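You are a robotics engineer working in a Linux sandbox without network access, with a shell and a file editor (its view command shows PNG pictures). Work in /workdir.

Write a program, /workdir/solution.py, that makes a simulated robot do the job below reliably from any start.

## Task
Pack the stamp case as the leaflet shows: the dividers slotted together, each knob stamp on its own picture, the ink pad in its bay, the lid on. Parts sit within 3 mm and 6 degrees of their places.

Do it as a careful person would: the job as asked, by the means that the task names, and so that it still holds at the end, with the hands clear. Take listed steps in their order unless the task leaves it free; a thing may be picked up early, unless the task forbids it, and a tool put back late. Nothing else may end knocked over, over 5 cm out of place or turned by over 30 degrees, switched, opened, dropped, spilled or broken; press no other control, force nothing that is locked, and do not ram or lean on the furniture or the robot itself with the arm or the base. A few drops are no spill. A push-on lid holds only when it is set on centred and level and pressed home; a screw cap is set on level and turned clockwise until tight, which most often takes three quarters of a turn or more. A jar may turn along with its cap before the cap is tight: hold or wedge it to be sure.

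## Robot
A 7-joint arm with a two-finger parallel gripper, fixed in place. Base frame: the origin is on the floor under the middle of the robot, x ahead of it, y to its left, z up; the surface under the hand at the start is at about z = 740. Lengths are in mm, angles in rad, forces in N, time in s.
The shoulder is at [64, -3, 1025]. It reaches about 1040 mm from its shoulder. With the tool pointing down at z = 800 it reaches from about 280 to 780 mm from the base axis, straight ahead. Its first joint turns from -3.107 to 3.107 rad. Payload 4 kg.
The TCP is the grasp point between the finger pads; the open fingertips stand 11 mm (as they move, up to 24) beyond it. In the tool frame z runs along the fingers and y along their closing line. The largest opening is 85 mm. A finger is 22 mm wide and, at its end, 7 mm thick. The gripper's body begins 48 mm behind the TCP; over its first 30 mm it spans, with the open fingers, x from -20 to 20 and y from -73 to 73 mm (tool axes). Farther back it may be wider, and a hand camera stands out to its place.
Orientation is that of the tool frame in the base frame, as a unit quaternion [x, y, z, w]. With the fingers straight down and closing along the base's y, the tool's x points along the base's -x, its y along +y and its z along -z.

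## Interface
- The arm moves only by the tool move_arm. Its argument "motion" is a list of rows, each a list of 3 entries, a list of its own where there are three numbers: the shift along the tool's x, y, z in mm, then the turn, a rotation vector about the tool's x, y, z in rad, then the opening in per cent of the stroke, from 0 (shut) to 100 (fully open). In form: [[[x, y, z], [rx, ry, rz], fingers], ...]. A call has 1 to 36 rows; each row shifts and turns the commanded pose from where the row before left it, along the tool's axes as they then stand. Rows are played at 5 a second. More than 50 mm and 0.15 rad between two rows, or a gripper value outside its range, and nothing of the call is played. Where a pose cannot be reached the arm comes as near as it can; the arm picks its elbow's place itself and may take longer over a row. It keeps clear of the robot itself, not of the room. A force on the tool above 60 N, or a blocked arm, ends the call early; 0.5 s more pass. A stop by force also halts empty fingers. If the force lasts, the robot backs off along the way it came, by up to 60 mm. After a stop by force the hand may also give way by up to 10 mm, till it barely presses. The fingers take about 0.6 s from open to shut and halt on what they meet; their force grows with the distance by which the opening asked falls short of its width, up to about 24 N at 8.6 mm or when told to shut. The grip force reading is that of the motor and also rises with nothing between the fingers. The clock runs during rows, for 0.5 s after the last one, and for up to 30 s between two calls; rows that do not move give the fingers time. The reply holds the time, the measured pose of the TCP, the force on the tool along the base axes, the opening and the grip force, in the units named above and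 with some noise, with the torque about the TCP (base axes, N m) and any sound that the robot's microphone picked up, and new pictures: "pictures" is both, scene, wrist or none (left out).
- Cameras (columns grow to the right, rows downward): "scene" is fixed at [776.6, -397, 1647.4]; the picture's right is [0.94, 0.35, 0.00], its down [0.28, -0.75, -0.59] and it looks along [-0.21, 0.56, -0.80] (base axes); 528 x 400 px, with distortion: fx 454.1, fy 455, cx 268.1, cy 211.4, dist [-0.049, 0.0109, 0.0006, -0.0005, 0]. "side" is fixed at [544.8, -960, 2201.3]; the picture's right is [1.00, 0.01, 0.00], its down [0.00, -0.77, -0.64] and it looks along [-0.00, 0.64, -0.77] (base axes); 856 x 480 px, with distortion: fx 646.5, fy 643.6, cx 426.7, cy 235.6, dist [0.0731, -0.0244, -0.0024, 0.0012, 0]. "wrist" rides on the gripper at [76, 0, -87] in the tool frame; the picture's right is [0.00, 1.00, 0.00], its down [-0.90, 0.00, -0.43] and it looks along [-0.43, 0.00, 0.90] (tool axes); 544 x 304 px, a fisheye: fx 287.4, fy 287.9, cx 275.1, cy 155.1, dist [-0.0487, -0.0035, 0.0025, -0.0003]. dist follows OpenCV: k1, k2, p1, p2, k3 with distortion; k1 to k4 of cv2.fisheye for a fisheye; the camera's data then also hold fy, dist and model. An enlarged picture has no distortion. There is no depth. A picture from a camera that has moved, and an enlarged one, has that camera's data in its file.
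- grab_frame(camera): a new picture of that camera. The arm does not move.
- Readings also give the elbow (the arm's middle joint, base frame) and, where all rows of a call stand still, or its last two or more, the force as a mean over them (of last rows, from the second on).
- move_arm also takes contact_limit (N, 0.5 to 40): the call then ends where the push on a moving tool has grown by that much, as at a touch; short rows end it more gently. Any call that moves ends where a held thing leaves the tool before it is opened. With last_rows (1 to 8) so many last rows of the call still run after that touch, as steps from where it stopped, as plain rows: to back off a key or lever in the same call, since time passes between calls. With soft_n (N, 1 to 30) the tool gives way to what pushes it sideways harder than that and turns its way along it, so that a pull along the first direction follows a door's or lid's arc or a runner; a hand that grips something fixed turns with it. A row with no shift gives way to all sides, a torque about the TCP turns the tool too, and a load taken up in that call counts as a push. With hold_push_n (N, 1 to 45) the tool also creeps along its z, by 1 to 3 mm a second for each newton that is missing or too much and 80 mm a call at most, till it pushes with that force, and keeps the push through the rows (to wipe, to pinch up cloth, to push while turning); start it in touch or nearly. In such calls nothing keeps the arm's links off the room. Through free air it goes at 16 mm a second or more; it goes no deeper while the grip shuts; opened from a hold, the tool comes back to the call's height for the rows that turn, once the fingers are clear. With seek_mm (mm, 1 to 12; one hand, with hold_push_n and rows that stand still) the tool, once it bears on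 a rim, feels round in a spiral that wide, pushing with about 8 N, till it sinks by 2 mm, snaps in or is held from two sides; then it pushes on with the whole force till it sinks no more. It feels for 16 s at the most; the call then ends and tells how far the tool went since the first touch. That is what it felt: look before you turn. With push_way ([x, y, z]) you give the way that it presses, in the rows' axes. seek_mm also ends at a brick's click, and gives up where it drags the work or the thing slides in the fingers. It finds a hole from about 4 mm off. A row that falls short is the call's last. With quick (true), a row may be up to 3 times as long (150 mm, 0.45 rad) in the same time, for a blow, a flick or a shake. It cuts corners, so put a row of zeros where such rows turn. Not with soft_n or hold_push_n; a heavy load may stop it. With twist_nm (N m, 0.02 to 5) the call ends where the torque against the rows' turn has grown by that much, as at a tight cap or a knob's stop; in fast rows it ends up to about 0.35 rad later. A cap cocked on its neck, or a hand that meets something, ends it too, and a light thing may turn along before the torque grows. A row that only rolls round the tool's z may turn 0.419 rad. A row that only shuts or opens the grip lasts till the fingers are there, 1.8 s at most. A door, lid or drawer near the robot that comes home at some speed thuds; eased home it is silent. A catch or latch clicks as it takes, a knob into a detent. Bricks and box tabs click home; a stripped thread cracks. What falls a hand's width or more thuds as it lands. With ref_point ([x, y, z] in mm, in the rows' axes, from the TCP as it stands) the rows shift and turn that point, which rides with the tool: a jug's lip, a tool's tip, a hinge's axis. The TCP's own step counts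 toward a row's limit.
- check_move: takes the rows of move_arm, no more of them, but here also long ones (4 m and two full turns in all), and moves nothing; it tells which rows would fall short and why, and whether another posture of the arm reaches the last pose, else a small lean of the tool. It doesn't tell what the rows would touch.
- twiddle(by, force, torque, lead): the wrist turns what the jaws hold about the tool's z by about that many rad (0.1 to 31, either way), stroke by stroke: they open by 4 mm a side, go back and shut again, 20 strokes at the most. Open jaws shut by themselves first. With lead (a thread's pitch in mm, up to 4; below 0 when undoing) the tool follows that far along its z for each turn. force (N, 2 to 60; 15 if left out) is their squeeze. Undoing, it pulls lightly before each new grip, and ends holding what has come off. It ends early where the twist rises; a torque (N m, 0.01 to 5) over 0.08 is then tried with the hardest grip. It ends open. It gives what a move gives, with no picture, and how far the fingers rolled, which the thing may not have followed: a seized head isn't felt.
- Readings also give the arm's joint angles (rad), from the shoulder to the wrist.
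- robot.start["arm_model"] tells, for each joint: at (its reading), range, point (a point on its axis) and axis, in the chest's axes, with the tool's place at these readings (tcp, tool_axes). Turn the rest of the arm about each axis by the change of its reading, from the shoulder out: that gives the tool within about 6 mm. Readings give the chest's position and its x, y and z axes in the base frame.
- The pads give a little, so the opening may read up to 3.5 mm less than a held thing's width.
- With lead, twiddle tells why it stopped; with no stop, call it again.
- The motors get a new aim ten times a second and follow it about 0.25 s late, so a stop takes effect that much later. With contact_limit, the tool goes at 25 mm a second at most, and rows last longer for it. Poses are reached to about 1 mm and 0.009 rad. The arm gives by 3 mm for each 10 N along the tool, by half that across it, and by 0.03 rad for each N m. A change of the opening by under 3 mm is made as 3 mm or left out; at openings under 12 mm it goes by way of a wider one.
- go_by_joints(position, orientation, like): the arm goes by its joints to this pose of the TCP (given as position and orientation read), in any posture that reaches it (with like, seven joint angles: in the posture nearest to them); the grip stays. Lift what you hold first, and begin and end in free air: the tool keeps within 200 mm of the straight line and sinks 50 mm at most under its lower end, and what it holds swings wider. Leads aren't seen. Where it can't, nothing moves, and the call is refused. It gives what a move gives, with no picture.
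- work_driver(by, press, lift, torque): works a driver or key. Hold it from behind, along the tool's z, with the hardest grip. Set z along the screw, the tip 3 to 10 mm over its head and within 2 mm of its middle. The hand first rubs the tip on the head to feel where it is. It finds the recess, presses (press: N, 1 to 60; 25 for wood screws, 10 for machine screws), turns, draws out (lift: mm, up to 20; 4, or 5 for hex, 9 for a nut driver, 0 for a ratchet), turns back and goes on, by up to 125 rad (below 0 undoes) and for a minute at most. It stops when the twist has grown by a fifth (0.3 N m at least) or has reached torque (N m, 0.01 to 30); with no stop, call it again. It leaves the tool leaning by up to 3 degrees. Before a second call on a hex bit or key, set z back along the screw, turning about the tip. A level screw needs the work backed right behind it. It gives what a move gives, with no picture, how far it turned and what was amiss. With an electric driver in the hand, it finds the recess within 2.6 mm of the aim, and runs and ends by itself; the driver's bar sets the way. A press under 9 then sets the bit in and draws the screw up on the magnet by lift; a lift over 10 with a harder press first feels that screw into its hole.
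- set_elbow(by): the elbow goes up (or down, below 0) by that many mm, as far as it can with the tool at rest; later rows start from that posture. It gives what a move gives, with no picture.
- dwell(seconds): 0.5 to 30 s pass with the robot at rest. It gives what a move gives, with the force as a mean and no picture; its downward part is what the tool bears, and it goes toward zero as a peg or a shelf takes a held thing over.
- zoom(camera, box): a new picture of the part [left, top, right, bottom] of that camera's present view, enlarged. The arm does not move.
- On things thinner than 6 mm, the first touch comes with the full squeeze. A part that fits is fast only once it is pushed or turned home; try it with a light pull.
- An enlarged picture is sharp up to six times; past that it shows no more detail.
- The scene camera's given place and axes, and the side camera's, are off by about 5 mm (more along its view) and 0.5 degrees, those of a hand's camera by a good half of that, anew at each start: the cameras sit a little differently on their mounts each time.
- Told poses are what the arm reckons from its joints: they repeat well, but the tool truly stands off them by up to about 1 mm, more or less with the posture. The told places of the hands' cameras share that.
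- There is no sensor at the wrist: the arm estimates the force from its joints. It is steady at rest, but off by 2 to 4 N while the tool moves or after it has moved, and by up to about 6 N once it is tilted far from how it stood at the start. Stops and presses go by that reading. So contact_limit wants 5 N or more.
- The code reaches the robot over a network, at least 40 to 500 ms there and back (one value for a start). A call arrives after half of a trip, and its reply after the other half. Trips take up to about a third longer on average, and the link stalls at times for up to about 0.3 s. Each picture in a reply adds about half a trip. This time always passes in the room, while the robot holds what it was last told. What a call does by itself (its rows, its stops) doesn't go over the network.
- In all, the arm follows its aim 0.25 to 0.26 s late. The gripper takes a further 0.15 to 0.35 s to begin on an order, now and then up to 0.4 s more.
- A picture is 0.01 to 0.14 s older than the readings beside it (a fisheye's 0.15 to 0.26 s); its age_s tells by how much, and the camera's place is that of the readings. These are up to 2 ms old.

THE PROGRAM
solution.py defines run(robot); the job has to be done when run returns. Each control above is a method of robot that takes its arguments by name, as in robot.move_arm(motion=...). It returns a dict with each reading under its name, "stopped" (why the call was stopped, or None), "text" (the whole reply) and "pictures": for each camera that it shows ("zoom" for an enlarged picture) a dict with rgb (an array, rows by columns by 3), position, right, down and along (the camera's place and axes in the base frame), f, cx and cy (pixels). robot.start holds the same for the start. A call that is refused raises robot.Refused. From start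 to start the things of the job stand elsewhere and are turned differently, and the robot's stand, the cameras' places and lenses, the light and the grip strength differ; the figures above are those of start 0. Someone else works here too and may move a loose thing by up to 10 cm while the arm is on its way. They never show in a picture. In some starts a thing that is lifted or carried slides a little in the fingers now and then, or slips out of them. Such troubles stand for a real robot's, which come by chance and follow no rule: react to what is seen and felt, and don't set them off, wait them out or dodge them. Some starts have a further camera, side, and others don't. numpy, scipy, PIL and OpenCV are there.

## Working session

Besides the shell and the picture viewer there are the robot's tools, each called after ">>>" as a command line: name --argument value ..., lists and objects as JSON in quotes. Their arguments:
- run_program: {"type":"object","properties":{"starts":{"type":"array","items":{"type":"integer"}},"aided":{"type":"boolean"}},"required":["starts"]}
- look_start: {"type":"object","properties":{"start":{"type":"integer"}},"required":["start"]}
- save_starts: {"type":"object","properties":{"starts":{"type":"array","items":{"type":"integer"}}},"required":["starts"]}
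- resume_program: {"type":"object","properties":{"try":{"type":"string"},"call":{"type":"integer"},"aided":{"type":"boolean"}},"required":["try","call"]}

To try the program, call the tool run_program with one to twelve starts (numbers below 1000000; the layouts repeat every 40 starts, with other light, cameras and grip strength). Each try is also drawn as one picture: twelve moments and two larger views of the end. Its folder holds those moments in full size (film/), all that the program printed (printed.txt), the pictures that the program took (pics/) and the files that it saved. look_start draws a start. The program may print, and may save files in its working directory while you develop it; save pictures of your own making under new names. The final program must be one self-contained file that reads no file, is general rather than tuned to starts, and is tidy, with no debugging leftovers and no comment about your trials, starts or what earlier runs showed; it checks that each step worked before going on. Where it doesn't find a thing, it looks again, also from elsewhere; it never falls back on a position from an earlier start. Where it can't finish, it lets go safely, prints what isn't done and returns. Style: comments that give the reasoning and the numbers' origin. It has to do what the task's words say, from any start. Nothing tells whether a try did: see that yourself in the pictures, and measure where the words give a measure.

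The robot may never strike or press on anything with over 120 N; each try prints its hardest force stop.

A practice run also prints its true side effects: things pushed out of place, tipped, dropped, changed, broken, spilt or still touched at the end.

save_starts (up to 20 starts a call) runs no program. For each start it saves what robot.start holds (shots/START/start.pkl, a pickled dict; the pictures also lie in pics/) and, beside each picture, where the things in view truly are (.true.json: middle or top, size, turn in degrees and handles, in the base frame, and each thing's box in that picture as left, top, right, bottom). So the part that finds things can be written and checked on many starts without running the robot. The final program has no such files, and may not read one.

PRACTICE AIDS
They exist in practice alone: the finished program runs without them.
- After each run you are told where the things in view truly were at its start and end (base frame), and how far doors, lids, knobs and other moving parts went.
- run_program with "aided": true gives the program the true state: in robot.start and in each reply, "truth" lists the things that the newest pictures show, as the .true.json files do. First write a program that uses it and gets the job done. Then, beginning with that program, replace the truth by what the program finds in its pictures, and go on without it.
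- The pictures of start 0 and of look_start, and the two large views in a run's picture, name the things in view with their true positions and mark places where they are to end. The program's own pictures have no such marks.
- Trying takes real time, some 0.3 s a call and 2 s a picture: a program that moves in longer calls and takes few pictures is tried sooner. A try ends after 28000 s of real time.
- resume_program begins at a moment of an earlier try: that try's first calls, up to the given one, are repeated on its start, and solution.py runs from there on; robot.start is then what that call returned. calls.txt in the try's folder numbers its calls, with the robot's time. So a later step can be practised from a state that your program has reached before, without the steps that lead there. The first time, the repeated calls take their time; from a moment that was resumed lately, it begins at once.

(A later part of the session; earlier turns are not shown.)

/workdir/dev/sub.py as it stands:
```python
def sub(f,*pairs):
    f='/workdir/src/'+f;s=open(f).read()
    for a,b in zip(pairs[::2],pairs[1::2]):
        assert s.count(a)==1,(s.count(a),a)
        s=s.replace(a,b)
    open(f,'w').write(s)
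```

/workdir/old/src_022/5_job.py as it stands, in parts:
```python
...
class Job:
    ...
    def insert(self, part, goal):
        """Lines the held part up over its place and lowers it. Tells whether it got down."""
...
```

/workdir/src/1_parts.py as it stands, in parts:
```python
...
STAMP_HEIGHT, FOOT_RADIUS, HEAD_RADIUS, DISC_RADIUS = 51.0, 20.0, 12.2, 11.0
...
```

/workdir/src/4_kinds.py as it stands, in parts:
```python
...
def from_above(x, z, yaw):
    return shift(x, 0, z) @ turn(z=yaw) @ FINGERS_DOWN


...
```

```bash
cd /workdir && cat src/3_arm.py src/4_kinds.py
```

```text
# ---------------------------------------------------------------------------- the arm

class Failure(Exception):
    """A step didn't work; the text says how."""


class Dropped(Failure):
    def __init__(self):
        super().__init__("it slipped out of the fingers")


# From robot.start["arm_model"]: the shoulder, upper arm, forearm, and wrist to TCP.
SHOULDER = np.array([60.0, 0.0, 1025.0])
UPPER_ARM, FOREARM, HAND = 420.8, 314.4, 309.5
STROKE = 85.0
FINGERS_DOWN = turn(x=np.pi)
SKYLINE = 815.0     # 8 mm over the tallest loose things: packed stamps and the lid's handle


def posture(tool):
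    """With the elbow up: spare reach in mm, the wrist's bend and the hand's roll."""
    way = carry(tool, -HAND * UP) - SHOULDER
    distance = norm(way)
    at_wrist = np.arccos(np.clip((FOREARM ** 2 + distance ** 2 - UPPER_ARM ** 2)
                                 / (2 * FOREARM * distance), -1, 1))
    forearm = carry(turn(*at_wrist * unit(np.cross(UP, way))), unit(way))
    hinge = swing(forearm, tool[:3, 2])
    roll = np.arctan2(hinge @ tool[:3, 0], -hinge @ tool[:3, 1])
    return UPPER_ARM + FOREARM - distance, norm(hinge), roll


def in_reach(tool):
    """Keeps a margin to the straight and the folded arm, and to the wrist's limits of 2.04, 3.05."""
    spare, bend, roll = posture(tool)
    return 10 < spare < 450 and 0.15 < bend < 1.92 and abs(roll) < 2.75


def to_polar(tool):
    """Bearing, radius and height of the TCP, the hand's yaw from the bearing, and its lean."""
    x, y, _ = tool[:3, 3] - SHOULDER
    bearing = np.arctan2(y, x)
    facing = turn(z=-bearing) @ tool
    lean = swing(-UP, facing[:3, 2])
    roll = posture(tool)[2]
    yaw = roll + wrap(yaw_of(turn(*-lean) @ facing) - roll)
    return np.array([bearing, np.hypot(x, y), tool[2, 3], yaw, lean[0], lean[1]])


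def from_polar(bearing, radius, z, yaw, lean_x, lean_y):
    return (shift(*SHOULDER[:2]) @ turn(z=bearing) @ shift(radius, 0, z) @ turn(lean_x, lean_y)
            @ turn(z=yaw) @ FINGERS_DOWN)


def way_back(tool, distance):
    """The shift that takes the fingers off a part: as nearly upward as their pads allow."""
    return shift(*distance * unit(UP - tool[2, 1] * tool[:3, 1]))


class Arm:
    """Moves to absolute poses and takes pictures with the hand camera."""

    def __init__(self, robot):
        self.robot, self.reply = robot, robot.start
        self.aim = self.pose            # rows count from the commanded pose, not the measured one
        self.opening = STROKE
        self.mount = np.eye(4)
        self.lens = robot.start["pictures"]["wrist"]
        self.camera = inverse(self.pose) @ camera_pose(self.lens)

    @property
    def pose(self):
        return frame(Rotation.from_quat(self.reply["orientation"]).as_matrix(),
                     self.reply["position"])

    @property
    def width(self):
        return self.reply["grip_width"]

    @property
    def force(self):
        return np.array(self.reply["contact_force"])

    def play(self, poses, **options):
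        """Runs through the poses, one row each. Returns why it was stopped, or None."""
        for first in range(0, len(poses), 36):
            batch = poses[first:first + 36]
            steps = [between(a, b) for a, b in zip([self.aim] + batch, batch)]
            self.reply = self.robot.move_arm(
                motion=[[s[:3].tolist(), s[3:].tolist(), 100 * self.opening / STROKE]
                        for s in steps], **options)
            self.aim, stopped = batch[-1], self.reply["stopped"]
            if stopped:
                log('   STOP', self.reply["stopped"][:70], show(self.pose), self.force, self.width)  #DEV
                self.aim = self.pose
                if "left the tool" in stopped:
                    raise Dropped
                return stopped
        return None

    def straight(self, *goals, step=15.0, **options):
        """Straight moves from goal to goal, at most `step` mm and a matching turn to a row."""
        poses = []
        for start, goal in zip((self.aim,) + goals, goals):
            way = between(start, goal)
            count = int(max(norm(way[:3]) / step, norm(way[3:]) / min(0.012 * step, 0.14))) + 1
            poses += [start @ nudge(way * (k + 1) / count) for k in range(count)]
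        return self.play(poses, **options)

    def is_at(self, goal, tolerance):
        miss = between(goal, self.pose)
        return max(norm(miss[:3]), 130 * norm(miss[3:])) < tolerance     # 130: half the lid

    def arc(self, goal, step=45.0):
        """A move round the base that starts and ends gently. The hand turns the way that keeps
        its last joint off the limits."""
        start, end = to_polar(self.aim), to_polar(goal)
        for count in itertools.count(1):
            shares = 0.5 - 0.5 * np.cos(np.linspace(0, np.pi, count + 1))
            poses = [from_polar(*(start + (end - start) * share)) for share in shares]
            steps = np.array([between(a, b) for a, b in zip(poses, poses[1:])])
            if norm(steps[:, :3]).max() < step and norm(steps[:, 3:]).max() < 0.145:
                break
        if self.play(poses[1:] + [goal]):
            raise Failure("the arm was stopped on its way")
        # Turning the hand swings the elbow out, which would use up the wrist's bend in the end.
        if abs(self.reply["joint angles"][2]) > 0.7:
            self.reply = self.robot.set_elbow(by=300)
        if not self.is_at(goal, 15):    # a joint is at its limit: start anew with the elbow up
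            log('   ARC MISS', six(goal, self.pose), self.reply['joint angles'], np.round(posture(goal), 2))  #DEV
            try:
                self.reply = self.robot.go_by_joints(
                    position=goal[:3, 3].tolist(),
                    orientation=Rotation.from_matrix(goal[:3, :3]).as_quat().tolist(),
                    like=[float(end[0]), 0.6, 0, 1.4, 0, 1.2, float(posture(goal)[2])])
            except self.robot.Refused:
                self.straight(self.pose, step=45)
                raise Failure("the arm didn't reach the place") from None
        if not self.is_at(goal, 1.8):   # after a stop the commanded pose is only roughly known
            self.aim = self.pose
            self.straight(goal)

    def settle(self, goal, points, tolerance):
        """Trims the aim until points that ride on the tool are where the goal would put them.

        The joints come to rest in steps of 0.002 rad, so each new aim is missed anew by about
        0.4 mm; the readings show by how much, and a slow move down then keeps its line.
        """
        for _ in range(14):
            pose = self.pose
            miss = norm((carry(goal, points) - carry(pose, points)) * [1, 1, 0.3]).max()
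            if miss < tolerance:
                break
            twist = pose[:3, :3] @ between(pose, goal)[3:]
            self.play([frame(turn(*0.5 * twist)[:3, :3] @ self.aim[:3, :3],
                             self.aim[:3, 3] + 0.6 * (goal[:3, 3] - pose[:3, 3]))])
            tolerance *= 1.04
        log('      settle', _, miss)  #DEV

    def grip(self, opening):
        self.opening = float(np.clip(opening, 0, STROKE))
        self.play([self.aim] * 2)

    def withdraw(self):
        """Raises the empty hand clear of everything."""
        if self.aim[2, 3] < SKYLINE + 25:
            clear = way_back(self.aim, 20) @ self.aim
            self.straight(clear, raised(clear, max(SKYLINE + 25 - clear[2, 3], 0)))

    def look(self, points=None):
        """An enlarged picture that holds the points; without any, one of 80 degrees across."""
        height, width = self.lens["rgb"].shape[:2]
        middle = np.array([self.lens["cx"], self.lens["cy"]])
        low, high = np.array([middle[0] - 172, 0]), np.array([middle[0] + 172, height])
        if points is not None:
            local = carry(inverse(self.pose @ self.camera @ self.mount), points)
            angle = np.arctan2(norm(local[:, :2]), local[:, 2])
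            radius = self.lens["f"] * angle * (1 + self.lens["dist"][0] * angle ** 2)
            pixels = middle + unit(local[:, :2]) * radius[:, None]
            # The fisheye's far rim would stretch the picture until nothing is left of its middle.
            low = np.clip(pixels.min(0), [width / 2 - 185, 0], [width / 2 + 140, height - 45])
            high = np.clip(pixels.max(0), low + 45, [width / 2 + 185, height])
        reply = self.robot.zoom(camera="wrist", box=[int(v) for v in (*low, *high)])
        return View(reply["pictures"]["zoom"], self.mount, self.pose, self.width)

    def viewpoint(self, target, distance, yaw=0.0, lean=0.0, aside=0.0):
        """A tool pose that shows the target clear of the fingers, `aside` rad off the picture's
        middle. `yaw` counts from the camera facing the robot; the hand leans outward by `lean`,
        or as its reach demands."""
        x, y, _ = target - SHOULDER
        sight = self.camera[:3, 3] + distance * unit(np.array([-0.27, aside, 1]))
        for outward in sorted(np.arange(-8, 24) * 0.05, key=lambda angle: abs(angle - lean)):
            tool = from_polar(np.arctan2(y, x), np.hypot(x, y), target[2], yaw, 0, -outward)
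            tool = tool @ shift(*-sight)
            tool = raised(tool, max(0.0, SKYLINE + 35 + 40 * abs(outward) - tool[2, 3]))
            if in_reach(tool):
                return tool
        raise Failure("there is no place to look from")


# ---------------------------------------------------------------------------- the things

class Thing:
    """Something on the table. `pose` is where it was last seen, or None."""

    distance = 260.0    # from where the camera sees all of it

    def __init__(self, name, shape, solids):
        self.name, self.shape, self.solids = name, shape, solids
        self.pose = None

    def corners(self, pose, margin=0.0):
        """The corners of the box round it; the lower ones are at the even indices."""
        low, high = np.min(self.solids, (0, 1)), np.max(self.solids, (0, 1))
        return carry(pose, list(itertools.product(*zip(low - margin, high + margin))))

    def middle(self, pose):
        return self.corners(pose).mean(0)

    def candidates(self, views):
        """Rough poses at which distant pictures seem to show it, the likeliest first."""
        raise NotImplementedError

    def refit(self, views, guess):
        """Its pose in close pictures if that is within a few mm of the guess, else None."""
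        pose, _ = fit(views, self.shape, slide_to_edges(views, self.shape, guess, 6), reach=3)
        pose, share = fit(views, self.shape, pose)
        log('      refit', self.name, share, show(pose), six(guess, pose))  #DEV
        return pose if share > 0.55 else None

    def seen_at(self, pose):
        self.pose = pose


class Holder(Thing):
    """The case or the rack. It stands level, and its contents go along if it is shifted."""

    distance = 300.0

    def __init__(self, name, shape):
        super().__init__(name, shape, shape.solids)
        self.contents = []

    def filled_shape(self):
        """Its edges as far as the contents leave them in sight."""
        return Shape([self.shape.edges], self.solids + [
            np.sort(carry(inverse(self.pose) @ part.pose, solid), 0)
            for part in self.contents for solid in part.solids])

    def refit(self, views, guess):
        shape = self.filled_shape()
        pose, share = fit(views, shape, slide_to_edges(views, shape, guess, 6), LEVEL)
        log('      refit', self.name, share, six(guess, pose))  #DEV
        return upright(pose) if share > 0.55 else None

    def seen_at(self, pose):
        for part in self.contents:
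            part.pose = pose @ inverse(self.pose) @ part.pose
        self.pose = pose


class Case(Holder):
    def __init__(self):
        super().__init__("case", CASE)

    def candidates(self, views):
        return search(views, CASE, RIM_Z, check_case)


class Rack(Holder):
    def __init__(self):
        super().__init__("rack", rack_shape([]))
        self.stocked = False    # until the contents are listed, all five dividers are in it

    def filled_shape(self):
        places = [between(self.pose, divider.pose)[1] for divider in self.contents]
        return rack_shape([(length, y) for length, y in RACK_SLOTS
                           if not self.stocked or any(abs(y - place) < 5 for place in places)])

    def candidates(self, views):
        shape = self.filled_shape()
        return search(views, shape, shape.points[:, 2].max())

    def refit(self, views, guess):
        # From afar it looks much the same when it is turned round, or shifted by a slot.
        shape = self.filled_shape()
        guess = slide_to_edges(views, shape, guess, 6)
        pose, share = max((fit(views, shape, guess @ shift(y=y) @ way_round, LEVEL)
                           for y in (0, -33, 33) for way_round in (np.eye(4), HALF_TURN)),
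                          key=lambda result: result[1])
        log('      refit', self.name, share, six(guess, pose))  #DEV
        return upright(pose) if share > 0.55 else None


class Part(Thing):
    """A thing to pack. `homes` are its poses in the case's frame (two if it may go in either way
    round)."""

    play = 2.5          # how far from its home it may be seen, to be sure of the task's 3 mm
    aim = 0.7           # how closely it is lined up: about half of what its place takes in

    def __init__(self, name, shape, solids, homes):
        super().__init__(name, shape, solids)
        self.homes = homes
        self.origin = None          # where it stood before it was first lifted
        self.inspected = False      # seen closely since it was last touched

    def is_at(self, place):
        off = between(place, self.pose)
        rise = (self.corners(self.pose) - self.corners(place))[:, 2]
        return norm(off[:2]) < self.play and abs(off[5]) < 0.07 and rise.max() < self.play

    def pinches(self):
        """The ways to hold it, as (tool axes at the fingertips in its frame, width there)."""
        raise NotImplementedError

    def way_in(self, grip):
        """The poses through which it goes to its home, in the home's frame. The first is 5 mm over
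        the case's rim; the last presses it down."""
        return [shift(z=RIM_Z + 5 - self.homes[0][2, 3]), shift(z=-1.5)]


def from_above(x, z, yaw):
    return shift(x, 0, z) @ turn(z=yaw) @ FINGERS_DOWN


class Divider(Part):
    aim = 0.45

    def __init__(self, length, home):
        super().__init__("long divider" if length == LONG else "short divider",
                         divider_shape(length),
                         [block(length / 2, DIVIDER_THICK / 2, 0, DIVIDER_HEIGHT)],
                         [home, home @ HALF_TURN])
        self.length = length
        self.slotted = False

    def pinches(self):
        # 70 mm from the end on the camera's side: that end stays in the picture, and the fingers
        # are between two slots. Their tips stay 12 mm over the floor.
        return [(from_above(side * (self.length / 2 - 70), 12, yaw), DIVIDER_THICK)
                for side, yaw in ((1, 0), (-1, np.pi))]

    def edge_pinches(self):
        """Across its long edges, for when it lies flat; near the middle, where it balances."""
        return [(shift(x, 0, DIVIDER_HEIGHT / 2) @ turn(x=side * np.pi / 2)
                 @ from_above(0, -DIVIDER_THICK, yaw), DIVIDER_HEIGHT)
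                for x in (0, -5, 5) for side in (-1, 1) for yaw in (0, np.pi)]

    def way_in(self, grip):
        """The grooves leave it only 0.7 mm of play lengthwise. So the end that the camera sees goes
        in first and is pushed against its groove's back; then the other end swings down."""
        side = np.sign(grip[0, 0])
        end = shift(x=side * self.length / 2)
        return [end @ shift(side * push, 0, z) @ turn(y=side * rise / self.length) @ inverse(end)
                for push, z, rise in ((-1, 31, 11), (-1, 20, 11), (0.8, 20, 11), (1.2, 20, 0),
                                      (0.3, 17, 0), (0.3, -2.5, 0))]

    def candidates(self, views):
        return []

    def slide_to_ends(self, views, pose):
        """Slides it along its length to where the wood's warm colour ends. Its long edges say
        nothing about that, and its ends are too short to draw the edge fit from afar."""
        steps = np.arange(-12, 12, 0.2)
        merit = np.zeros(len(steps))
        for view, side in itertools.product(views, (-1, 1)):
            # Seen from beyond its end, the outline ends with the lower corner, else with the upper.
            beyond = side * carry(inverse(pose), view.eye)[0] > self.length / 2 + side * steps
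            points = carry(pose, np.c_[side * self.length / 2 + steps, 0 * steps,
                                       np.where(beyond, CHAMFER, DIVIDER_HEIGHT - 1)])
            colours = np.log(view.colours(points) + 10)
            fall = -side * ndimage.gaussian_filter1d(colours[:, 0] - colours[:, 2], 3, order=1)
            merit += np.maximum(fall, 0) * view.sees(points)
        log('      ends', steps[merit.argmax()], merit.max() * 100)  #DEV
        return pose @ shift(x=steps[merit.argmax()]) if merit.max() > 0.02 else pose

    def refit(self, views, guess):
        held = apart(views[0].tool, guess) < 55
        pose = slide_to_edges(views, self.shape, guess, 1.5 if held else 5, lengthwise=0)
        pose, _ = fit(views, self.shape, pose, np.array([0.01, 3, 0.5, 0.002, 0.002, 0.05]))
        if not self.slotted:    # the grooves hide its ends
            pose = self.slide_to_ends(views, pose)
        level = fit(views, self.shape, pose, np.array([1, 3, 0.3, 0.002, 0.002, 0.05]), reach=1)
        free = fit(views, self.shape, pose, np.array([1, 3, 4, 0.02, 0.06, 0.05]))
        log('      refit', level[1], show(level[0]), six(guess, level[0]), 'free', free[1], six(level[0], free[0]))  #DEV
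        # Seen edge on, its height shows only in its apparent thickness, to about 1.5 mm.
        pose, share = free if norm(self.corners(free[0]) - self.corners(level[0])).max() > 2.5 else level
        return pose if share > 0.6 else None


class Stamp(Part):
    distance = 170.0
    # These pictures look the same in so many positions. The lightning only nearly does: which way
    # up it is gets decided at its first reading, when no finger shades it.
    SYMMETRY = {"sun": 8, "blossom": 5, "diamond": 2, "lightning": 2}

    def __init__(self, cell, card):
        super().__init__(CELL_NAMES[cell] + " stamp", DISC,
                         [block(FOOT_RADIUS, FOOT_RADIUS, 0, 14),
                          block(HEAD_RADIUS, HEAD_RADIUS, 14, STAMP_HEIGHT)], [shift(*CELLS[cell])])
        self.cell, self.card = cell, card

    def pinches(self):
        # The tips end just under the head: over the dividers, and with the disc in plain view.
        return [(from_above(0, 34, yaw), 2 * HEAD_RADIUS) for yaw in np.radians(range(0, 360, 15))]

    def refit(self, views, guess):
        for view in views:
            pose = read_stamps(view, self.card, (self.cell, guess)).get(self.cell)
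            if pose is not None:
                folds = self.SYMMETRY.get(CELL_NAMES[self.cell], 1)
                angle = yaw_of(inverse(pose) @ guess)
                return pose @ turn(z=angle - wrap(folds * angle) / folds)
        return None


class Pad(Part):
    def __init__(self):
        super().__init__("ink pad", PAD, [block(*PAD_HALF, 0, PAD_HEIGHT)],
                         [shift(BAY_X, 0, BAY_Z) @ turn(z=np.pi / 2)])

    def pinches(self):
        # Its upper 14 mm stand out of the bay.
        return [(from_above(0, 12, yaw), 2 * PAD_HALF[1]) for yaw in (0, np.pi)]

    def candidates(self, views):
        return search(views, PAD, PAD_HEIGHT, check_pad)


class Lid(Part):
    distance, aim = 330.0, 0.6

    def __init__(self):
        super().__init__("lid", LID, LID.solids, [shift(z=LID_Z), shift(z=LID_Z) @ HALF_TURN])

    def pinches(self):
        # By the handle's sides, or by its ends if the hand has to lean that way to reach it.
        return [(from_above(0, LID_HEIGHT + 3, k * np.pi / 2), 2 * HANDLE_HALF[1 - k % 2])
                for k in range(4)]

    def way_in(self, grip):
        # The arm gives by some 0.5 mm for each newton, so this presses it home with about 15 N.
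        return super().way_in(grip) + [shift(z=-9)]

    def candidates(self, views):
        return search(views, LID, LID_HEIGHT, check_lid)
```

```bash
cd /workdir && cat src/5_job.py; cat /tmp/exp3.py; cat dev/build.sh; ls dev
```

```text
# ---------------------------------------------------------------------------- the job

def around(point, radius):
    return point + circle(radius, 0, 12)[:, :3]


@functools.cache
def hand_points(opening):
    """Points at most 5 mm apart on the edges of the gripper's boxes and of the camera's."""
    points = []
    for low, high in gripper_solids(opening) + [block(22, 25, -125, -72, x=78)]:
        corners = np.array(list(itertools.product(*zip(low, high))))
        points += [corners] + [line(a, b, 3.0)[:, :3] for a, b in itertools.combinations(corners, 2)
                               if np.sum(a != b) == 1]
    return np.vstack(points)


class Job:
    def __init__(self, robot):
        self.arm = Arm(robot)
        # The scene camera is aimed at the work, so the search starts from its line of sight.
        scene = robot.start["pictures"]["scene"]
        x, y, _ = (scene["position"] - SHOULDER
                   + scene["along"] * (TABLE_Z - scene["position"][2]) / scene["along"][2])
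        self.bearing = np.arctan2(y, x)
        self.card, self.case, self.rack = Card(), Case(), Rack()
        grid = shift(GRID_X, 0, CARD_Z)
        self.dividers = ([Divider(LONG, grid @ shift(y=y)) for y in (PITCH / 2, -PITCH / 2)]
                         + [Divider(SHORT, grid @ shift(x=x) @ turn(z=np.pi / 2))
                            for x in (-PITCH, 0, PITCH)])
        self.stamps = [Stamp(cell, self.card) for cell in range(len(CELLS))]
        self.pad, self.lid = Pad(), Lid()
        self.parts = self.dividers + self.stamps + [self.pad, self.lid]
        self.in_hand = None     # the held part's pose in the tool frame

    # ---- getting to know the scene

    def survey(self, offset=0.0):
        """Pictures of everything in reach: an outer arc, then back along an inner one."""
        bearings, views = self.bearing + offset + 0.27 * np.arange(-3, 4), []
        self.arm.opening = STROKE
        for radius, z, lean in ((590, 1060, 0.5), (470, 1000, 0.2)):
            for bearing in bearings[::-1] if to_polar(self.arm.aim)[0] > bearings[3] else bearings:
                self.arm.arc(from_polar(bearing, radius, z, 0, 0, -lean))
                views.append(self.arm.look())
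        return views

    def study_card(self, case):
        """Looks into the empty case from eight sides, to calibrate the camera's mount (it is off
        by several mm, the grooves forgive one) and to learn the twelve pictures."""
        arm, views = self.arm, []
        for yaw, distance, lean in ((0, 330, 0.1), (-1.2, 230, 0), (-2.3, 260, 0), (-0.6, 200, 0),
                                    (0, 220, 0.35), (0.6, 200, 0), (1.3, 300, 0.3), (2.3, 230, 0)):
            arm.arc(arm.viewpoint(carry(case, (GRID_X, 0, CARD_Z)), distance, yaw, lean))
            views.append(arm.look(carry(case, rectangle(100, 75, 20, GRID_X)[:, :3])))
        mount, case, misfit = calibrate(views, calibrate(views, case)[1])
        log('cal', six(np.eye(4), mount), show(case), misfit, len(DEV['cal'][0]))  #DEV
        if misfit > 0.5:
            raise Failure("the card in the case wasn't made out")
        self.card.learn(views, case)
        arm.mount, self.case.pose = mount, upright(case)
        self.case.shape = Shape([CASE.edges] + self.card.outlines)

    def prepare(self):
        """Finds the case and, roughly, everything else."""
        for offset in (0.0, -0.4, 0.4):
            try:
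                survey = self.survey(offset)
                for case in self.case.candidates(survey)[:1]:
                    self.study_card(case)
            except Failure as failure:
                print(f"Looking again, as {failure}.")
            if self.case.pose is not None:
                break
        else:
            raise Failure("the case wasn't found")
        for view in survey:
            view.remount(self.arm.mount)
        for thing in (self.pad, self.lid, self.rack):
            thing.pose = next(iter(thing.candidates(survey)), None)
            log(thing.name, show(thing.pose))  #DEV
        self.read_stamps(survey)
        self.locate(self.rack)
        self.rack.contents, self.rack.stocked = list(self.dividers), True
        for divider, (_, y) in zip(self.dividers, RACK_SLOTS):
            divider.pose = self.rack.pose @ shift(0, y, RACK_FLOOR)

    def read_stamps(self, views, wanted=None):
        """Visits the stamps that distant pictures show, the nearest first, to read their tops.
        If one is wanted, those of other colours and those that are known are left out."""
        arm = self.arm
        known = [top_of(s.pose) for s in self.stamps if s is not wanted and s.pose is not None]
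        tops = [top for top, channel in spot_stamps(views, self.card.white)
                if all(norm(top - other) > 12 for other in known)
                and (wanted is None or channel == CELL_CHANNEL[wanted.cell])]
        log('spotted', len(tops))  #DEV
        while tops:
            top = tops.pop(int(np.argmin(norm(np.array(tops) - arm.aim[:3, 3]))))
            for yaw in (0.0, 1.6):      # glare can white out a picture from one side
                arm.arc(arm.viewpoint(top, Stamp.distance, yaw))
                found = read_stamps(arm.look(around(top, 35)), self.card)
                for cell, pose in found.items():
                    if norm(top_of(pose) - top) < 20:
                        self.stamps[cell].pose, self.stamps[cell].inspected = pose, True
                if found:
                    break
                log('   unread', top)  #DEV

    # ---- finding one thing

    def close_views(self, thing, guess):
        """Two pictures from either side of it. They give its height as well as its place."""
        arm, points = self.arm, thing.corners(guess, 10)
        yaw = wrap(2 * (yaw_of(guess) - to_polar(upright(guess) @ FINGERS_DOWN)[0])) / 2
        sides = [(yaw, 0.3), (yaw, -0.3)]
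        if isinstance(thing, Stamp):    # it is round, so the hand needn't turn
            yaw = np.clip(to_polar(arm.aim)[3], -2, 2)
            sides = [(yaw, 0), (yaw - np.copysign(1.6, yaw), 0)]
        arm.opening = STROKE
        for yaw, aside in sides:
            arm.arc(arm.viewpoint(points[1::2].mean(0), thing.distance, yaw, aside=aside))
            yield arm.look(points)

    def inspect(self, thing, guess):
        """Its pose if a close look shows it near the guess, else None."""
        views = self.close_views(thing, guess)
        if isinstance(thing, Divider):
            thing.slotted = apart(guess, self.homes(thing)[0]) < 4
        return thing.refit(views if isinstance(thing, Stamp) else list(views), guess)

    def look_around(self, point):
        """Wide pictures of the place round a point, from four sides."""
        arm, views = self.arm, []
        arm.opening = STROKE
        for yaw, aside in ((-1.6, 0.35), (-0.5, -0.3), (0.5, 0.3), (1.6, -0.35)):
            arm.arc(arm.viewpoint(np.r_[point[:2], MAT_Z], 360, yaw, aside=aside))
            views.append(arm.look())
        return views

    def guesses(self, thing):
        """Where it was last seen, then what looks like it near there, then anywhere in reach."""
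        searches = [self.survey]
        if thing.pose is not None:
            yield thing.pose
            searches.insert(0, functools.partial(self.look_around, thing.middle(thing.pose)))
        for look in searches:
            log('   SEARCH', thing.name)  #DEV
            views = look()
            if isinstance(thing, Stamp):
                before = thing.pose
                self.read_stamps(views, thing)
                if thing.pose is not before:
                    yield thing.pose
            yield from thing.candidates(views)

    def locate(self, thing):
        for guess in self.guesses(thing):
            pose = self.inspect(thing, guess)
            if pose is not None:
                return thing.seen_at(pose)
        raise Failure(f"the {thing.name} wasn't found")

    def glance_at_case(self, held=None):
        """Measures the case from where the hand is: the arm's own error is then the same for the
        case and for the part that is measured from there. False if the case isn't there."""
        view = self.arm.look(self.case.corners(self.case.pose, 6))
        if held:
            view.screens.append((view.tool @ self.in_hand, held.solids))
        pose = self.case.refit([view], self.case.pose)
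        if pose is not None:
            self.case.seen_at(pose)
        return pose is not None

    def homes(self, part):
        return [self.case.pose @ home for home in part.homes]

    def take_out(self, part):
        for holder in (self.case, self.rack):
            if part in holder.contents:
                holder.contents.remove(part)

    def check(self, part):
        """Finds the part and notes whether it is in its place."""
        self.locate(part)
        self.take_out(part)
        if apart(part.pose, self.homes(part)[0]) < 110:
            if part is not self.lid and not self.glance_at_case():
                self.locate(self.case)
            log('   OFF', part.name, six(min(self.homes(part), key=lambda p: abs(between(p, part.pose)[5])), part.pose))  #DEV
            for home in filter(part.is_at, self.homes(part)):
                part.pose = home
                self.case.contents.append(part)
        part.inspected = True

    # ---- planning

    def is_clear(self, part, tool, opening):
        """Whether the hand would keep off the table and everything but the part."""
        points = carry(tool, hand_points(round(opening)))
        if points[:, 2].min() < min(MAT_Z, part.corners(part.pose)[:, 2].min()) - 4:
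            return False
        for other in self.parts + [self.case, self.rack]:
            if other is not part and other.pose is not None and apart(other.pose, tool) < 300:
                local = carry(inverse(other.pose), points)
                if any(((local > low) & (local < high)).all(1).any() for low, high in other.solids):
                    return False
        return True

    def can_work(self, part, tool, opening):
        """Whether the hand can go down to this pose and up again."""
        return (tool[2, 2] < -0.55 and all(in_reach(raised(tool, by)) for by in (0, 70))
                and all(self.is_clear(part, way_back(tool, by) @ tool, opening) for by in (0, 10)))

    def choose_grip(self, part, pinches, goals):
        """A grip (the tool in the part's frame), its width, the opening to come in with and one of
        the goals, such that the hand can work at both ends of the trip; or None. The hand leans
        about its closing line, or comes in narrow, only if it has to."""
        def cost(option):
            rolls = np.array([posture(end @ option[0])[2] for end in (part.pose, option[3])])
            # At roll 0 the camera juts outward, toward the leaflet behind the work.
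            return 0.02 * (rolls ** 2).sum() + 0.3 * max(0, np.cos(rolls[0])) + option[1] / 100

        for lean, gap in itertools.product(sorted(np.arange(-24, 25) * 0.07, key=abs), (14, 7)):
            options = []
            for pinch, width in pinches:
                # Leaning lowers a corner of the 22 mm wide fingertips.
                grip = (pinch @ shift(z=-9 * abs(np.sin(lean))) @ turn(y=lean)
                        @ shift(z=-fingertip(width)))
                if self.can_work(part, part.pose @ grip, width + gap):
                    options += [(grip, width, width + gap, goal) for goal in goals]
            for grip, width, opening, goal in sorted(options, key=cost):
                if self.can_work(part, goal @ grip, width + 5):
                    log('   grip', lean, width, gap, [round(posture(end @ grip)[2], 1).item() for end in (part.pose, goal)])  #DEV
                    return grip, width, opening, goal
        return None

    # ---- moving one part

    def pick(self, part, grip, width, opening):
        arm = self.arm
        arm.opening = min(opening, STROKE)
        tool = part.pose @ grip
        arm.arc(raised(tool, max(SKYLINE + 25 - tool[2, 3], 24)))
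        # Someone may have moved it while the arm was on its way.
        pose = part.refit([arm.look(part.corners(part.pose, 10))], part.pose)
        if pose is None or norm(part.corners(pose) - part.corners(part.pose)).max() > 8:
            raise Failure("it is no longer where it was")
        part.pose, tool = pose, pose @ grip
        if part.origin is None:
            part.origin = pose
        back = way_back(tool, 24)
        arm.straight(back @ tool)
        arm.settle(back @ tool, np.zeros((1, 3)), 0.9)
        arm.straight(inverse(back) @ arm.aim, step=5, contact_limit=8)
        if apart(arm.pose, tool) > 4.5:
            raise Failure("the fingers met something")
        arm.grip(0)
        log('   gripped', arm.width, six(tool, arm.pose))  #DEV
        if not 0.7 * width < arm.width < width + 3:
            raise Failure("the fingers didn't close on it")
        self.in_hand = inverse(arm.pose) @ pose
        self.take_out(part)
        part.slotted = False
        self.lift(part)

    def height_of(self, part, pose):
        return part.corners(pose)[:, 2].min()

    def lift(self, part):
        rise = max(SKYLINE - self.height_of(part, self.arm.pose @ self.in_hand), 0)
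        self.arm.play([raised(self.arm.aim, share * rise)
                       for share in (0.05, 0.15, 0.3, 0.5, 0.75, 0.92, 1)])

    def carry_over(self, part, goal):
        # It stops 10 mm short, so that a divider's end is seen against the plain card.
        self.arm.arc(raised(goal, SKYLINE - self.height_of(part, goal)) @ inverse(self.in_hand)
                     @ shift(x=-10), step=30)
        if self.arm.width < 1.2:
            raise Dropped

    def look_in_hand(self, part):
        """The part may have slid in the fingers. If it can't be made out, it is taken not to have."""
        arm = self.arm
        guess = arm.pose @ self.in_hand
        pose = part.refit([arm.look(part.corners(guess, 10))], guess)
        log('   in hand', part.name, arm.width, 'UNSEEN' if pose is None else six(self.in_hand, inverse(arm.pose) @ pose))  #DEV
        if pose is not None:
            self.in_hand = inverse(arm.pose) @ pose

    def lower(self, part, poses):
        """Lines the held part up at the first pose and takes it through the others, until
        something stops it. Returns the height that it gets down to."""
        arm = self.arm
        above, *onward = [pose @ inverse(self.in_hand) for pose in poses]
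        arm.straight(raised(above, max(arm.aim[2, 3] - above[2, 3], 0)))
        if not arm.straight(above, step=5, contact_limit=8):
            arm.settle(above, part.corners(self.in_hand)[::2], part.aim)
            trim = arm.aim @ inverse(above)
            arm.straight(*(trim @ pose for pose in onward), step=2.5, contact_limit=15)
        if arm.width < 1.2:
            raise Dropped
        return (arm.pose @ self.in_hand)[2, 3]

    def place(self, part, goal):
        """Takes the held part to its home. If it catches there, it is lifted, looked at again and
        tried a little to one side."""
        home = inverse(self.case.pose) @ goal
        for aside in (0, 0.6, -0.6):
            self.carry_over(part, self.case.pose @ home)
            self.look_in_hand(part)
            if part is not self.lid and not self.glance_at_case(part):    # the lid hides the case
                raise Failure("the case is no longer where it was")
            goal = self.case.pose @ home
            way = [goal @ shift(y=aside) @ pose for pose in part.way_in(inverse(self.in_hand))]
            f0 = self.arm.force  #DEV
            height = self.lower(part, way)
            log('   down', six(goal, self.arm.pose @ self.in_hand), self.arm.force - f0)  #DEV
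            if height < goal[2, 3] + 3.5:
                self.release(part, goal)
                return
            self.lift(part)
        raise Failure("it didn't go in")

    def release(self, part, pose):
        self.arm.grip(self.arm.width + 7)
        part.pose, self.in_hand = pose, None
        self.arm.withdraw()

    def set_down(self, part, pose):
        self.carry_over(part, pose)
        self.lower(part, [raised(pose, 14), raised(pose, -4)])
        self.release(part, pose)

    def let_go(self, part):
        """Frees the hand after a failure. A part that is still held goes back where it was."""
        if self.in_hand is not None:
            try:
                if self.arm.width > 1.2:
                    self.lift(part)
                    return self.set_down(part, part.pose)
            except Failure:
                pass
            return self.release(part, self.arm.pose @ self.in_hand)
        if self.arm.opening == 0:
            self.arm.grip(self.arm.width + 7)
        return self.arm.withdraw()

    def move(self, part):
        plan = self.choose_grip(part, part.pinches(), self.homes(part))
        if plan is None:
            raise Failure("there is no room to grip it")
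        self.pick(part, *plan[:3])
        self.place(part, plan[3])

    def pack(self, part):
        """Moves the part until a look shows it in its place."""
        log(part.name)  #DEV
        for _ in range(8):
            try:
                if not part.inspected:
                    self.check(part)
                if part in self.case.contents:
                    return
                part.inspected = False
                self.move(part)
            except Failure as failure:
                log('FAIL', part.name, failure)  #DEV
                print(f"The {part.name}: {failure}.")
                self.let_go(part)


def run(robot):
    job = Job(robot)
    job.prepare()
    for part in job.parts:
        job.pack(part)

# dev only: drops chosen parts at a random moment of their first carry
_rng=np.random.default_rng()
def inject(job,which,share=None):
    arm=job.arm;over=job.carry_over;done=set()
    def carry_over(part,goal):
        k=job.parts.index(part)
        if k in which and k not in done:
            done.add(k);play=arm.play
            def cut(poses,**o):
                arm.play=play;n=int((share or {}).get(k,_rng.uniform(0,1))*(len(poses)-1))
                poses=(poses[:n+3]+[poses[-1]]*3)[:n+3][:36]
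                steps=[between(a,b) for a,b in zip([arm.aim]+poses,poses)];w=min(100,(arm.width+14)/.85)
                arm.robot.move_arm(motion=[[s[:3].tolist(),s[3:].tolist(),0 if i<n else w] for i,s in enumerate(steps)]);arm.aim=poses[-1]
                arm.grip(0);log('INJECT',part.name,n,show(arm.pose));raise Dropped
            arm.play=cut
        over(part,goal)
    job.carry_over=carry_over
def _run(robot):
    job=Job(robot);job.prepare();arm=job.arm;DEV['keep']=K=[]
    drop=set(_rng.choice(5,3,replace=False).tolist()+list(range(7,19)))
    inject(job,drop)
    for k,part in enumerate(job.parts):
        try:
            if not part.inspected: job.check(part)
            job.move(part);job.check(part)
        except Failure as f:
            log('FAIL',part.name,f);job.let_go(part);n=len(_views)
            job.look_around(part.pose[:3,3])
            K.append(dict(k=k,view=n,poses=[p.pose for p in job.parts],case=job.case.pose,rack=job.rack.pose))
            part.pose=None
#!/bin/bash
cd /workdir
if [ "$1" = dev ]; then cat src/*.py dev/hooks.py $2 > solution.py; else cat src/*.py | grep -v '#DEV$' > solution.py; fi
python3 -m py_compile solution.py && wc -l solution.py
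base.py
build.sh
cal0.py
cal6.npy
cal8.npy
cardof.py
exp1.py
hooks.py
inject.py
load.py
mont.py
names.py
pv.py
slips.py
sub.py
```

```bash
cd /workdir && cat dev/hooks.py dev/load.py dev/cardof.py dev/pv.py dev/sub.py; python3 - <<'E'
import sys
sys.path.insert(0,'dev')
from sub import sub
sub('src/4_kinds.py','''        return [(from_above(0, 34, yaw), 2 * HEAD_RADIUS) for yaw in np.radians(range(0, 360, 15))]
''','''        return [(from_above(0, 34, yaw), 2 * HEAD_RADIUS) for yaw in np.radians(range(0, 360, 15))]

    def candidates(self, views):
        return []
''')
E
dev/build.sh dev /tmp/exp3.py
```

```text
import pickle as _pk, traceback as _tb
np.set_printoptions(suppress=True,precision=2,linewidth=200)
DEV={};_views=[];_log=[]
def six(a,b): return '['+' '.join('%.1f'%v for v in between(a,b)[:3])+' |'+''.join(' %.0f'%(v*1e3) for v in between(a,b)[3:])+']'
def show(p): return None if p is None else '[%.1f %.1f %.1f | yaw %.1f tilt %.1f]'%(*p[:3,3],np.degrees(yaw_of(p)),np.degrees(tilt_of(p)))
def log(*a):
    with open('log.txt','a') as f: print('c%d v%d'%(DEV.get('n',0),len(_views)-1),*[round(x,2) if isinstance(x,float) else x for x in a],file=f)
_vi=View.__init__
def _init(s,picture,mount,tool,opening):
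    _views.append((dict(picture,rgb=cv2.imencode('.jpg',picture['rgb'],[1,97,cv2.IMWRITE_JPEG_SAMPLING_FACTOR,cv2.IMWRITE_JPEG_SAMPLING_FACTOR_444])[1]),mount,tool,opening));_vi(s,picture,mount,tool,opening)
View.__init__=_init
class _Count:
    def __init__(s,r): s._r=r
    def __getattr__(s,k):
        f=getattr(s._r,k)
        if k in('start','Refused'): return f
        def g(**kw):
            DEV['n']=DEV.get('n',0)+1;r=f(**kw)
            if r.get('truth'): DEV['truth']=r['truth']
            for l in r['text'].split('\n'):
                if 'sound' in l or 'heard' in l: log('   SOUND',l)
            return r
        return g
_run=run
def run(robot):
    try: _run(_Count(robot))
    except Exception: log(_tb.format_exc());print(_tb.format_exc()[-600:])
    _pk.dump(_views,open('views.pkl','wb'));_pk.dump(DEV.get('keep'),open('keep.pkl','wb'))
import sys,glob,pickle,json,time;sys.path.insert(0,'/workdir/dev')
from mont import mont
for _f in sorted(glob.glob('/workdir/src/*.py')): exec(compile(open(_f).read(),_f,'exec'))
np.set_printoptions(suppress=True,precision=2,linewidth=170)
def old(d,mount=np.eye(4)):
    return {p['tag']:View(p,mount,frame(p['tR'],p['tp']),p['grip']) for p in pickle.load(open(d+'/pics.pkl','rb')) if 'dist' not in p}
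def draw(view,items,im=None):
    im=np.uint8(view.rgb[:,:,::-1]).copy() if im is None else im
    for shape,pose in items:
        W=carry(pose,shape.points);ok=view.sees(W)&~hidden(shape.points,carry(inverse(pose),view.eye),shape.solids)
        for u,v in np.round(view.project(W[ok])).astype(int): im[v,u]=(255,0,255)
    return im
def truth(i):
    T={}
    for f in sorted(glob.glob(f'/workdir/shots/{i%40}/pics/*.true.json')):
        for t in json.load(open(f))['things']: T[(t['name'],tuple(t['centre']))]=t
    return list(T.values())
def six(a,b): return '['+' '.join('%.1f'%v for v in between(a,b)[:3])+' |'+''.join(' %.0f'%(v*1e3) for v in between(a,b)[3:])+']'
def show(p): return '[%.1f %.1f %.1f | yaw %.1f tilt %.1f]'%(*p[:3,3],np.degrees(yaw_of(p)),np.degrees(tilt_of(p)))
DEV={}
def log(*a):
    if DEV.get('verbose'): print(*a)
def views(d):
    return [View(dict(p,rgb=cv2.imdecode(p['rgb'],1)),m,t,o) for p,m,t,o in pickle.load(open(d+'/views.pkl','rb'))]
def crop(view,items,centre,half=40,k=6):
    c=np.round(view.project(np.array(centre,float))).astype(int)
    M=np.array([[k,0,-k*(c[0]-half)],[0,k,-k*(c[1]-half)]],float)
    im=cv2.warpAffine(np.uint8(np.clip(view.rgb[:,:,::-1]*1.3,0,255)),M,(2*half*k,2*half*k),flags=cv2.INTER_CUBIC)
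    for shape,pose in items:
        W=carry(pose,shape.points);ok=view.sees(W)&~hidden(shape.points,carry(inverse(pose),view.eye),shape.solids)
        for u,v in (view.project(W[ok])-c+half)*k: cv2.circle(im,(int(round(u)),int(round(v))),1,(255,0,255),-1)
    return im
def P(x,y,z,yaw): return shift(x,y,z)@turn(z=np.radians(yaw))
def cardof(V,first=14,n=8):
    for v in V: v.remount(np.eye(4))
    case = search(V[:7], CASE, RIM_Z, check_case)[0]
    vs=V[first:first+n]
    mount,case,mis=calibrate(vs,calibrate(vs,case)[1]);DEV['mis']=mis
    for v in V: v.remount(mount)
    card=Card();card.learn(vs,case);return mount,case,card
import sys,pickle,cv2,glob;sys.path.insert(0,'/workdir/dev')
from mont import mont
d=glob.glob('/workdir/runs/'+sys.argv[1]+'*')[0] if '_' not in sys.argv[1] else '/workdir/runs/'+sys.argv[1].replace('_','_start')
P=pickle.load(open(d+'/views.pkl','rb'));ks=[int(k) for k in sys.argv[4:]]
mont([cv2.imdecode(P[k][0]['rgb'],1)[:,:,::-1] for k in ks],'/workdir/v/a.jpg',int(sys.argv[2]),float(sys.argv[3]),ks)
def sub(f,*pairs):
    f='/workdir/src/'+f;s=open(f).read()
    for a,b in zip(pairs[::2],pairs[1::2]):
        assert s.count(a)==1,(s.count(a),a)
        s=s.replace(a,b)
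    open(f,'w').write(s)
1619 solution.pyTraceback (most recent call last):
  File "<stdin>", line 4, in <module>
  File "/workdir/dev/sub.py", line 2, in sub
    f='/workdir/src/'+f;s=open(f).read()
                          ~~~~^^^
FileNotFoundError: [Errno 2] No such file or directory: '/workdir/src/src/4_kinds.py'
```

```bash
cd /workdir && python3 - <<'E'
import sys
sys.path.insert(0,'dev')
from sub import sub
sub('4_kinds.py','''        return [(from_above(0, 34, yaw), 2 * HEAD_RADIUS) for yaw in np.radians(range(0, 360, 15))]
''','''        return [(from_above(0, 34, yaw), 2 * HEAD_RADIUS) for yaw in np.radians(range(0, 360, 15))]

    def candidates(self, views):
        return []
''')
E
dev/build.sh dev
```

```text
1591 solution.py
```

>>> run_program --starts '[6]'

```text
start 6: the program ran to its end; ended at 969 s after 535 calls; force stops 0; side effects: none; picture: runs/023_start6/film.png
truly, at the start (base frame, mm): stamp case middle [587.0, 357.0, 762.0], turned -45.0 degrees; long divider middle [709.0, 69.0, 764.0], turned -45.0 degrees; long divider middle [732.0, 92.0, 764.0], turned -45.0 degrees; short divider middle [638.0, -1.0, 764.0], turned -45.0 degrees; short divider middle [662.0, 23.0, 764.0], turned -45.0 degrees; short divider middle [685.0, 46.0, 764.0], turned -45.0 degrees; sun knob stamp middle [142.0, 479.0, 772.0], turned 156.0 degrees; cloud knob stamp middle [424.0, 344.0, 772.0], turned -28.0 degrees; raindrop knob stamp middle [232.0, 526.0, 772.0], turned 135.0 degrees; lightning knob stamp middle [404.0, 674.0, 772.0], turned 6.0 degrees; clover knob stamp middle [370.0, 601.0, 772.0], turned -45.0 degrees; apple knob stamp middle [385.0, 410.0, 772.0], turned 174.0 degrees; spruce knob stamp middle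 [416.0, 544.0, 772.0], turned 151.0 degrees; blossom knob stamp middle [478.0, 583.0, 772.0], turned 144.0 degrees; note knob stamp middle [242.0, 619.0, 772.0], turned -153.0 degrees; diamond knob stamp middle [347.0, 522.0, 772.0], turned 144.0 degrees
truly, at the end (base frame, mm): stamp case middle [590.0, 358.0, 762.0], turned -46.0 degrees; long divider middle [555.0, 361.0, 765.0], turned 135.0 degrees; long divider middle [588.0, 393.0, 765.0], turned 135.0 degrees; short divider middle [603.0, 344.0, 765.0], turned -136.0 degrees; short divider middle [572.0, 377.0, 765.0], turned -136.0 degrees; short divider middle [539.0, 409.0, 765.0], turned -136.0 degrees; sun knob stamp middle [556.0, 459.0, 777.0], turned -46.0 degrees; cloud knob stamp middle [588.0, 425.0, 777.0], turned -46.0 degrees; raindrop knob stamp middle [622.0, 393.0, 777.0], turned -45.0 degrees; lightning knob stamp middle [653.0, 360.0, 777.0], turned -46.0 degrees; clover knob stamp middle [524.0, 426.0, 777.0], turned -46.0 degrees; apple knob stamp middle [555.0, 394.0, 777.0], turned -45.0 degrees; spruce knob stamp middle [588.0, 360.0, 777.0], turned -45.0 degrees; blossom knob stamp middle [621.0, 328.0, 777.0], turned -47.0 degrees; note knob stamp middle [490.0, 394.0, 777.0], turned -46.0 degrees; diamond knob stamp middle [522.0, 361.0, 777.0], turned -46.0 degrees
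```

View /workdir/runs/023_start6/film.png

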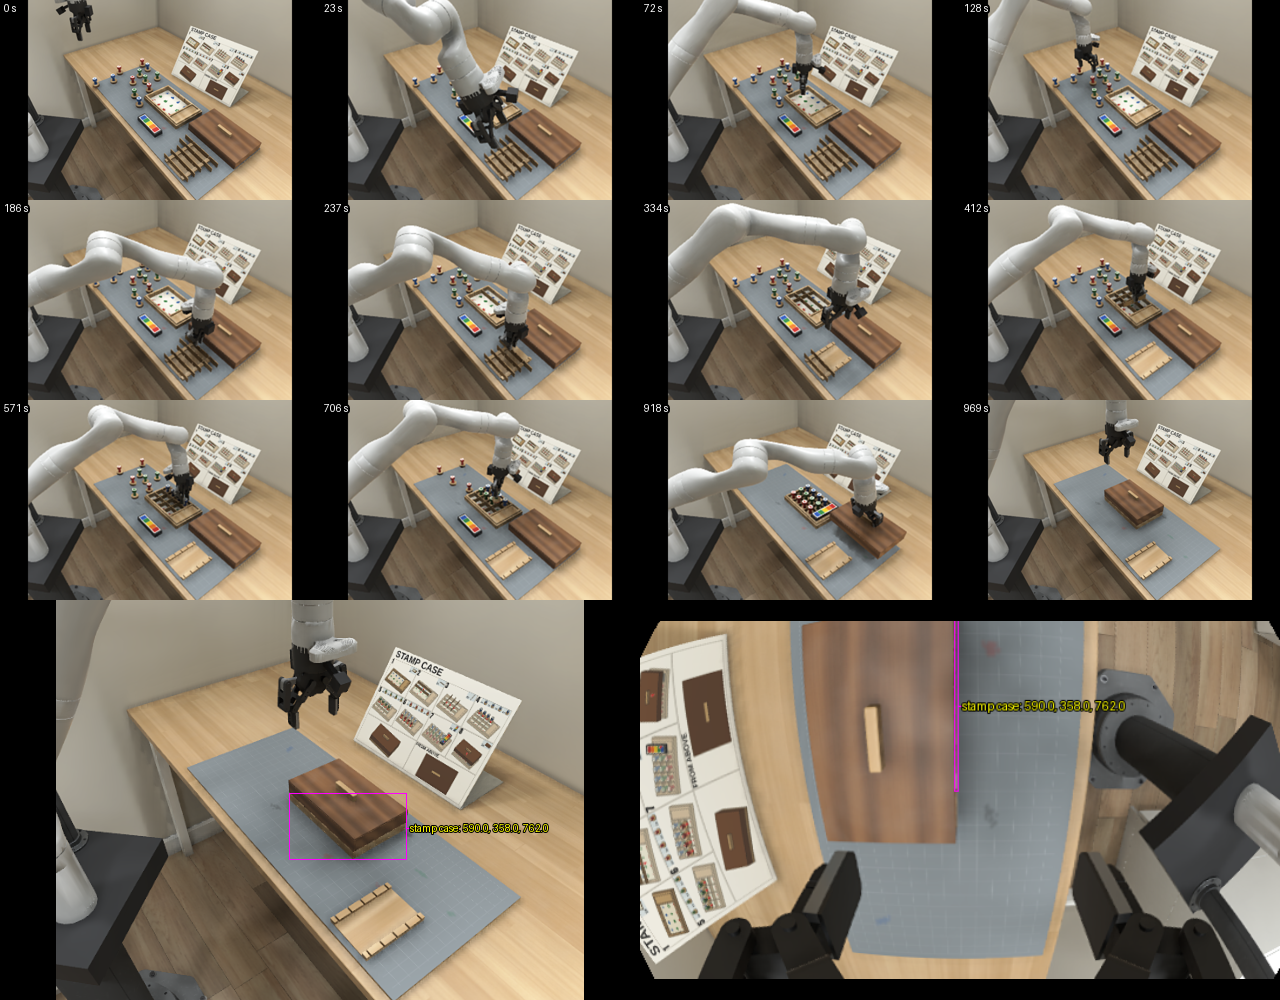

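```bash
cd /workdir && cat runs/023_start6/printed.txt; grep -E "FAIL|STOP|SEARCH|OFF|UNSEEN|MISS|cal " runs/023_start6/log.txt | cut -c1-170; dev/build.sh dev /tmp/exp3.py
```

```text
c49 v21 cal [1.1 0.8 -4.8 | 3 -6 -0] [587.5 357.7 747.5 | yaw -45.5 tilt 0.1] 0.2 96
c109 v45    OFF long divider [0.9 -0.2 0.0 | -1 1 0]
c141 v53    OFF long divider [0.3 -0.4 -0.6 | -1 1 -0]
c173 v61    OFF short divider [0.9 0.5 -0.1 | 0 1 0]
c198 v69    OFF short divider [1.8 0.4 -0.9 | -1 1 0]
c226 v77    OFF short divider [1.0 -0.4 -0.3 | -0 1 -4]
c246 v82    OFF sun stamp [-0.6 0.1 -0.1 | 4 -2 0]
c266 v87    OFF cloud stamp [0.4 -0.1 -0.0 | -2 0 -0]
c285 v92    OFF raindrop stamp [0.9 0.5 -0.1 | 3 -2 1]
c308 v97    OFF lightning stamp [0.5 -0.1 -0.4 | -2 -1 -2]
c325 v102    OFF clover stamp [0.0 0.2 -0.5 | 3 -2 0]
c345 v107    OFF apple stamp [0.0 0.0 -0.1 | -1 1 0]
c365 v112    OFF spruce stamp [-0.1 -0.1 -0.4 | 4 -2 4]
c388 v117    OFF blossom stamp [0.5 0.5 -0.3 | 4 -0 -15]
c407 v122    OFF note stamp [-0.5 -0.2 -0.1 | -1 -0 -18]
c426 v127    OFF diamond stamp [-0.4 -0.1 -0.5 | 2 1 -1]
c445 v132    OFF crown stamp [0.1 0.1 -0.6 | 4 -1 8]
c465 v137    OFF arrow stamp [0.4 -0.1 -0.5 | 4 -4 -16]
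c488 v145    OFF ink pad [0.8 -0.2 -0.1 | 4 -2 3]
c516 v149    STOP stopped in row 9: the force on the tool changed by as much as was aske [588.3 353.8 834.6 | yaw 44.3 tilt 157.7] [ 0.9 -0.7 -2.4] 70.1
c528 v150    STOP stopped in row 10: the force on the tool changed by as much as was ask [587.2 354.9 830.9 | yaw 44.6 tilt 156.4] [-1.1 -2.5  3. ] 70.1
c535 v152    OFF lid [-2.1 -0.5 -0.4 | -5 2 -2]
1622 solution.py
```

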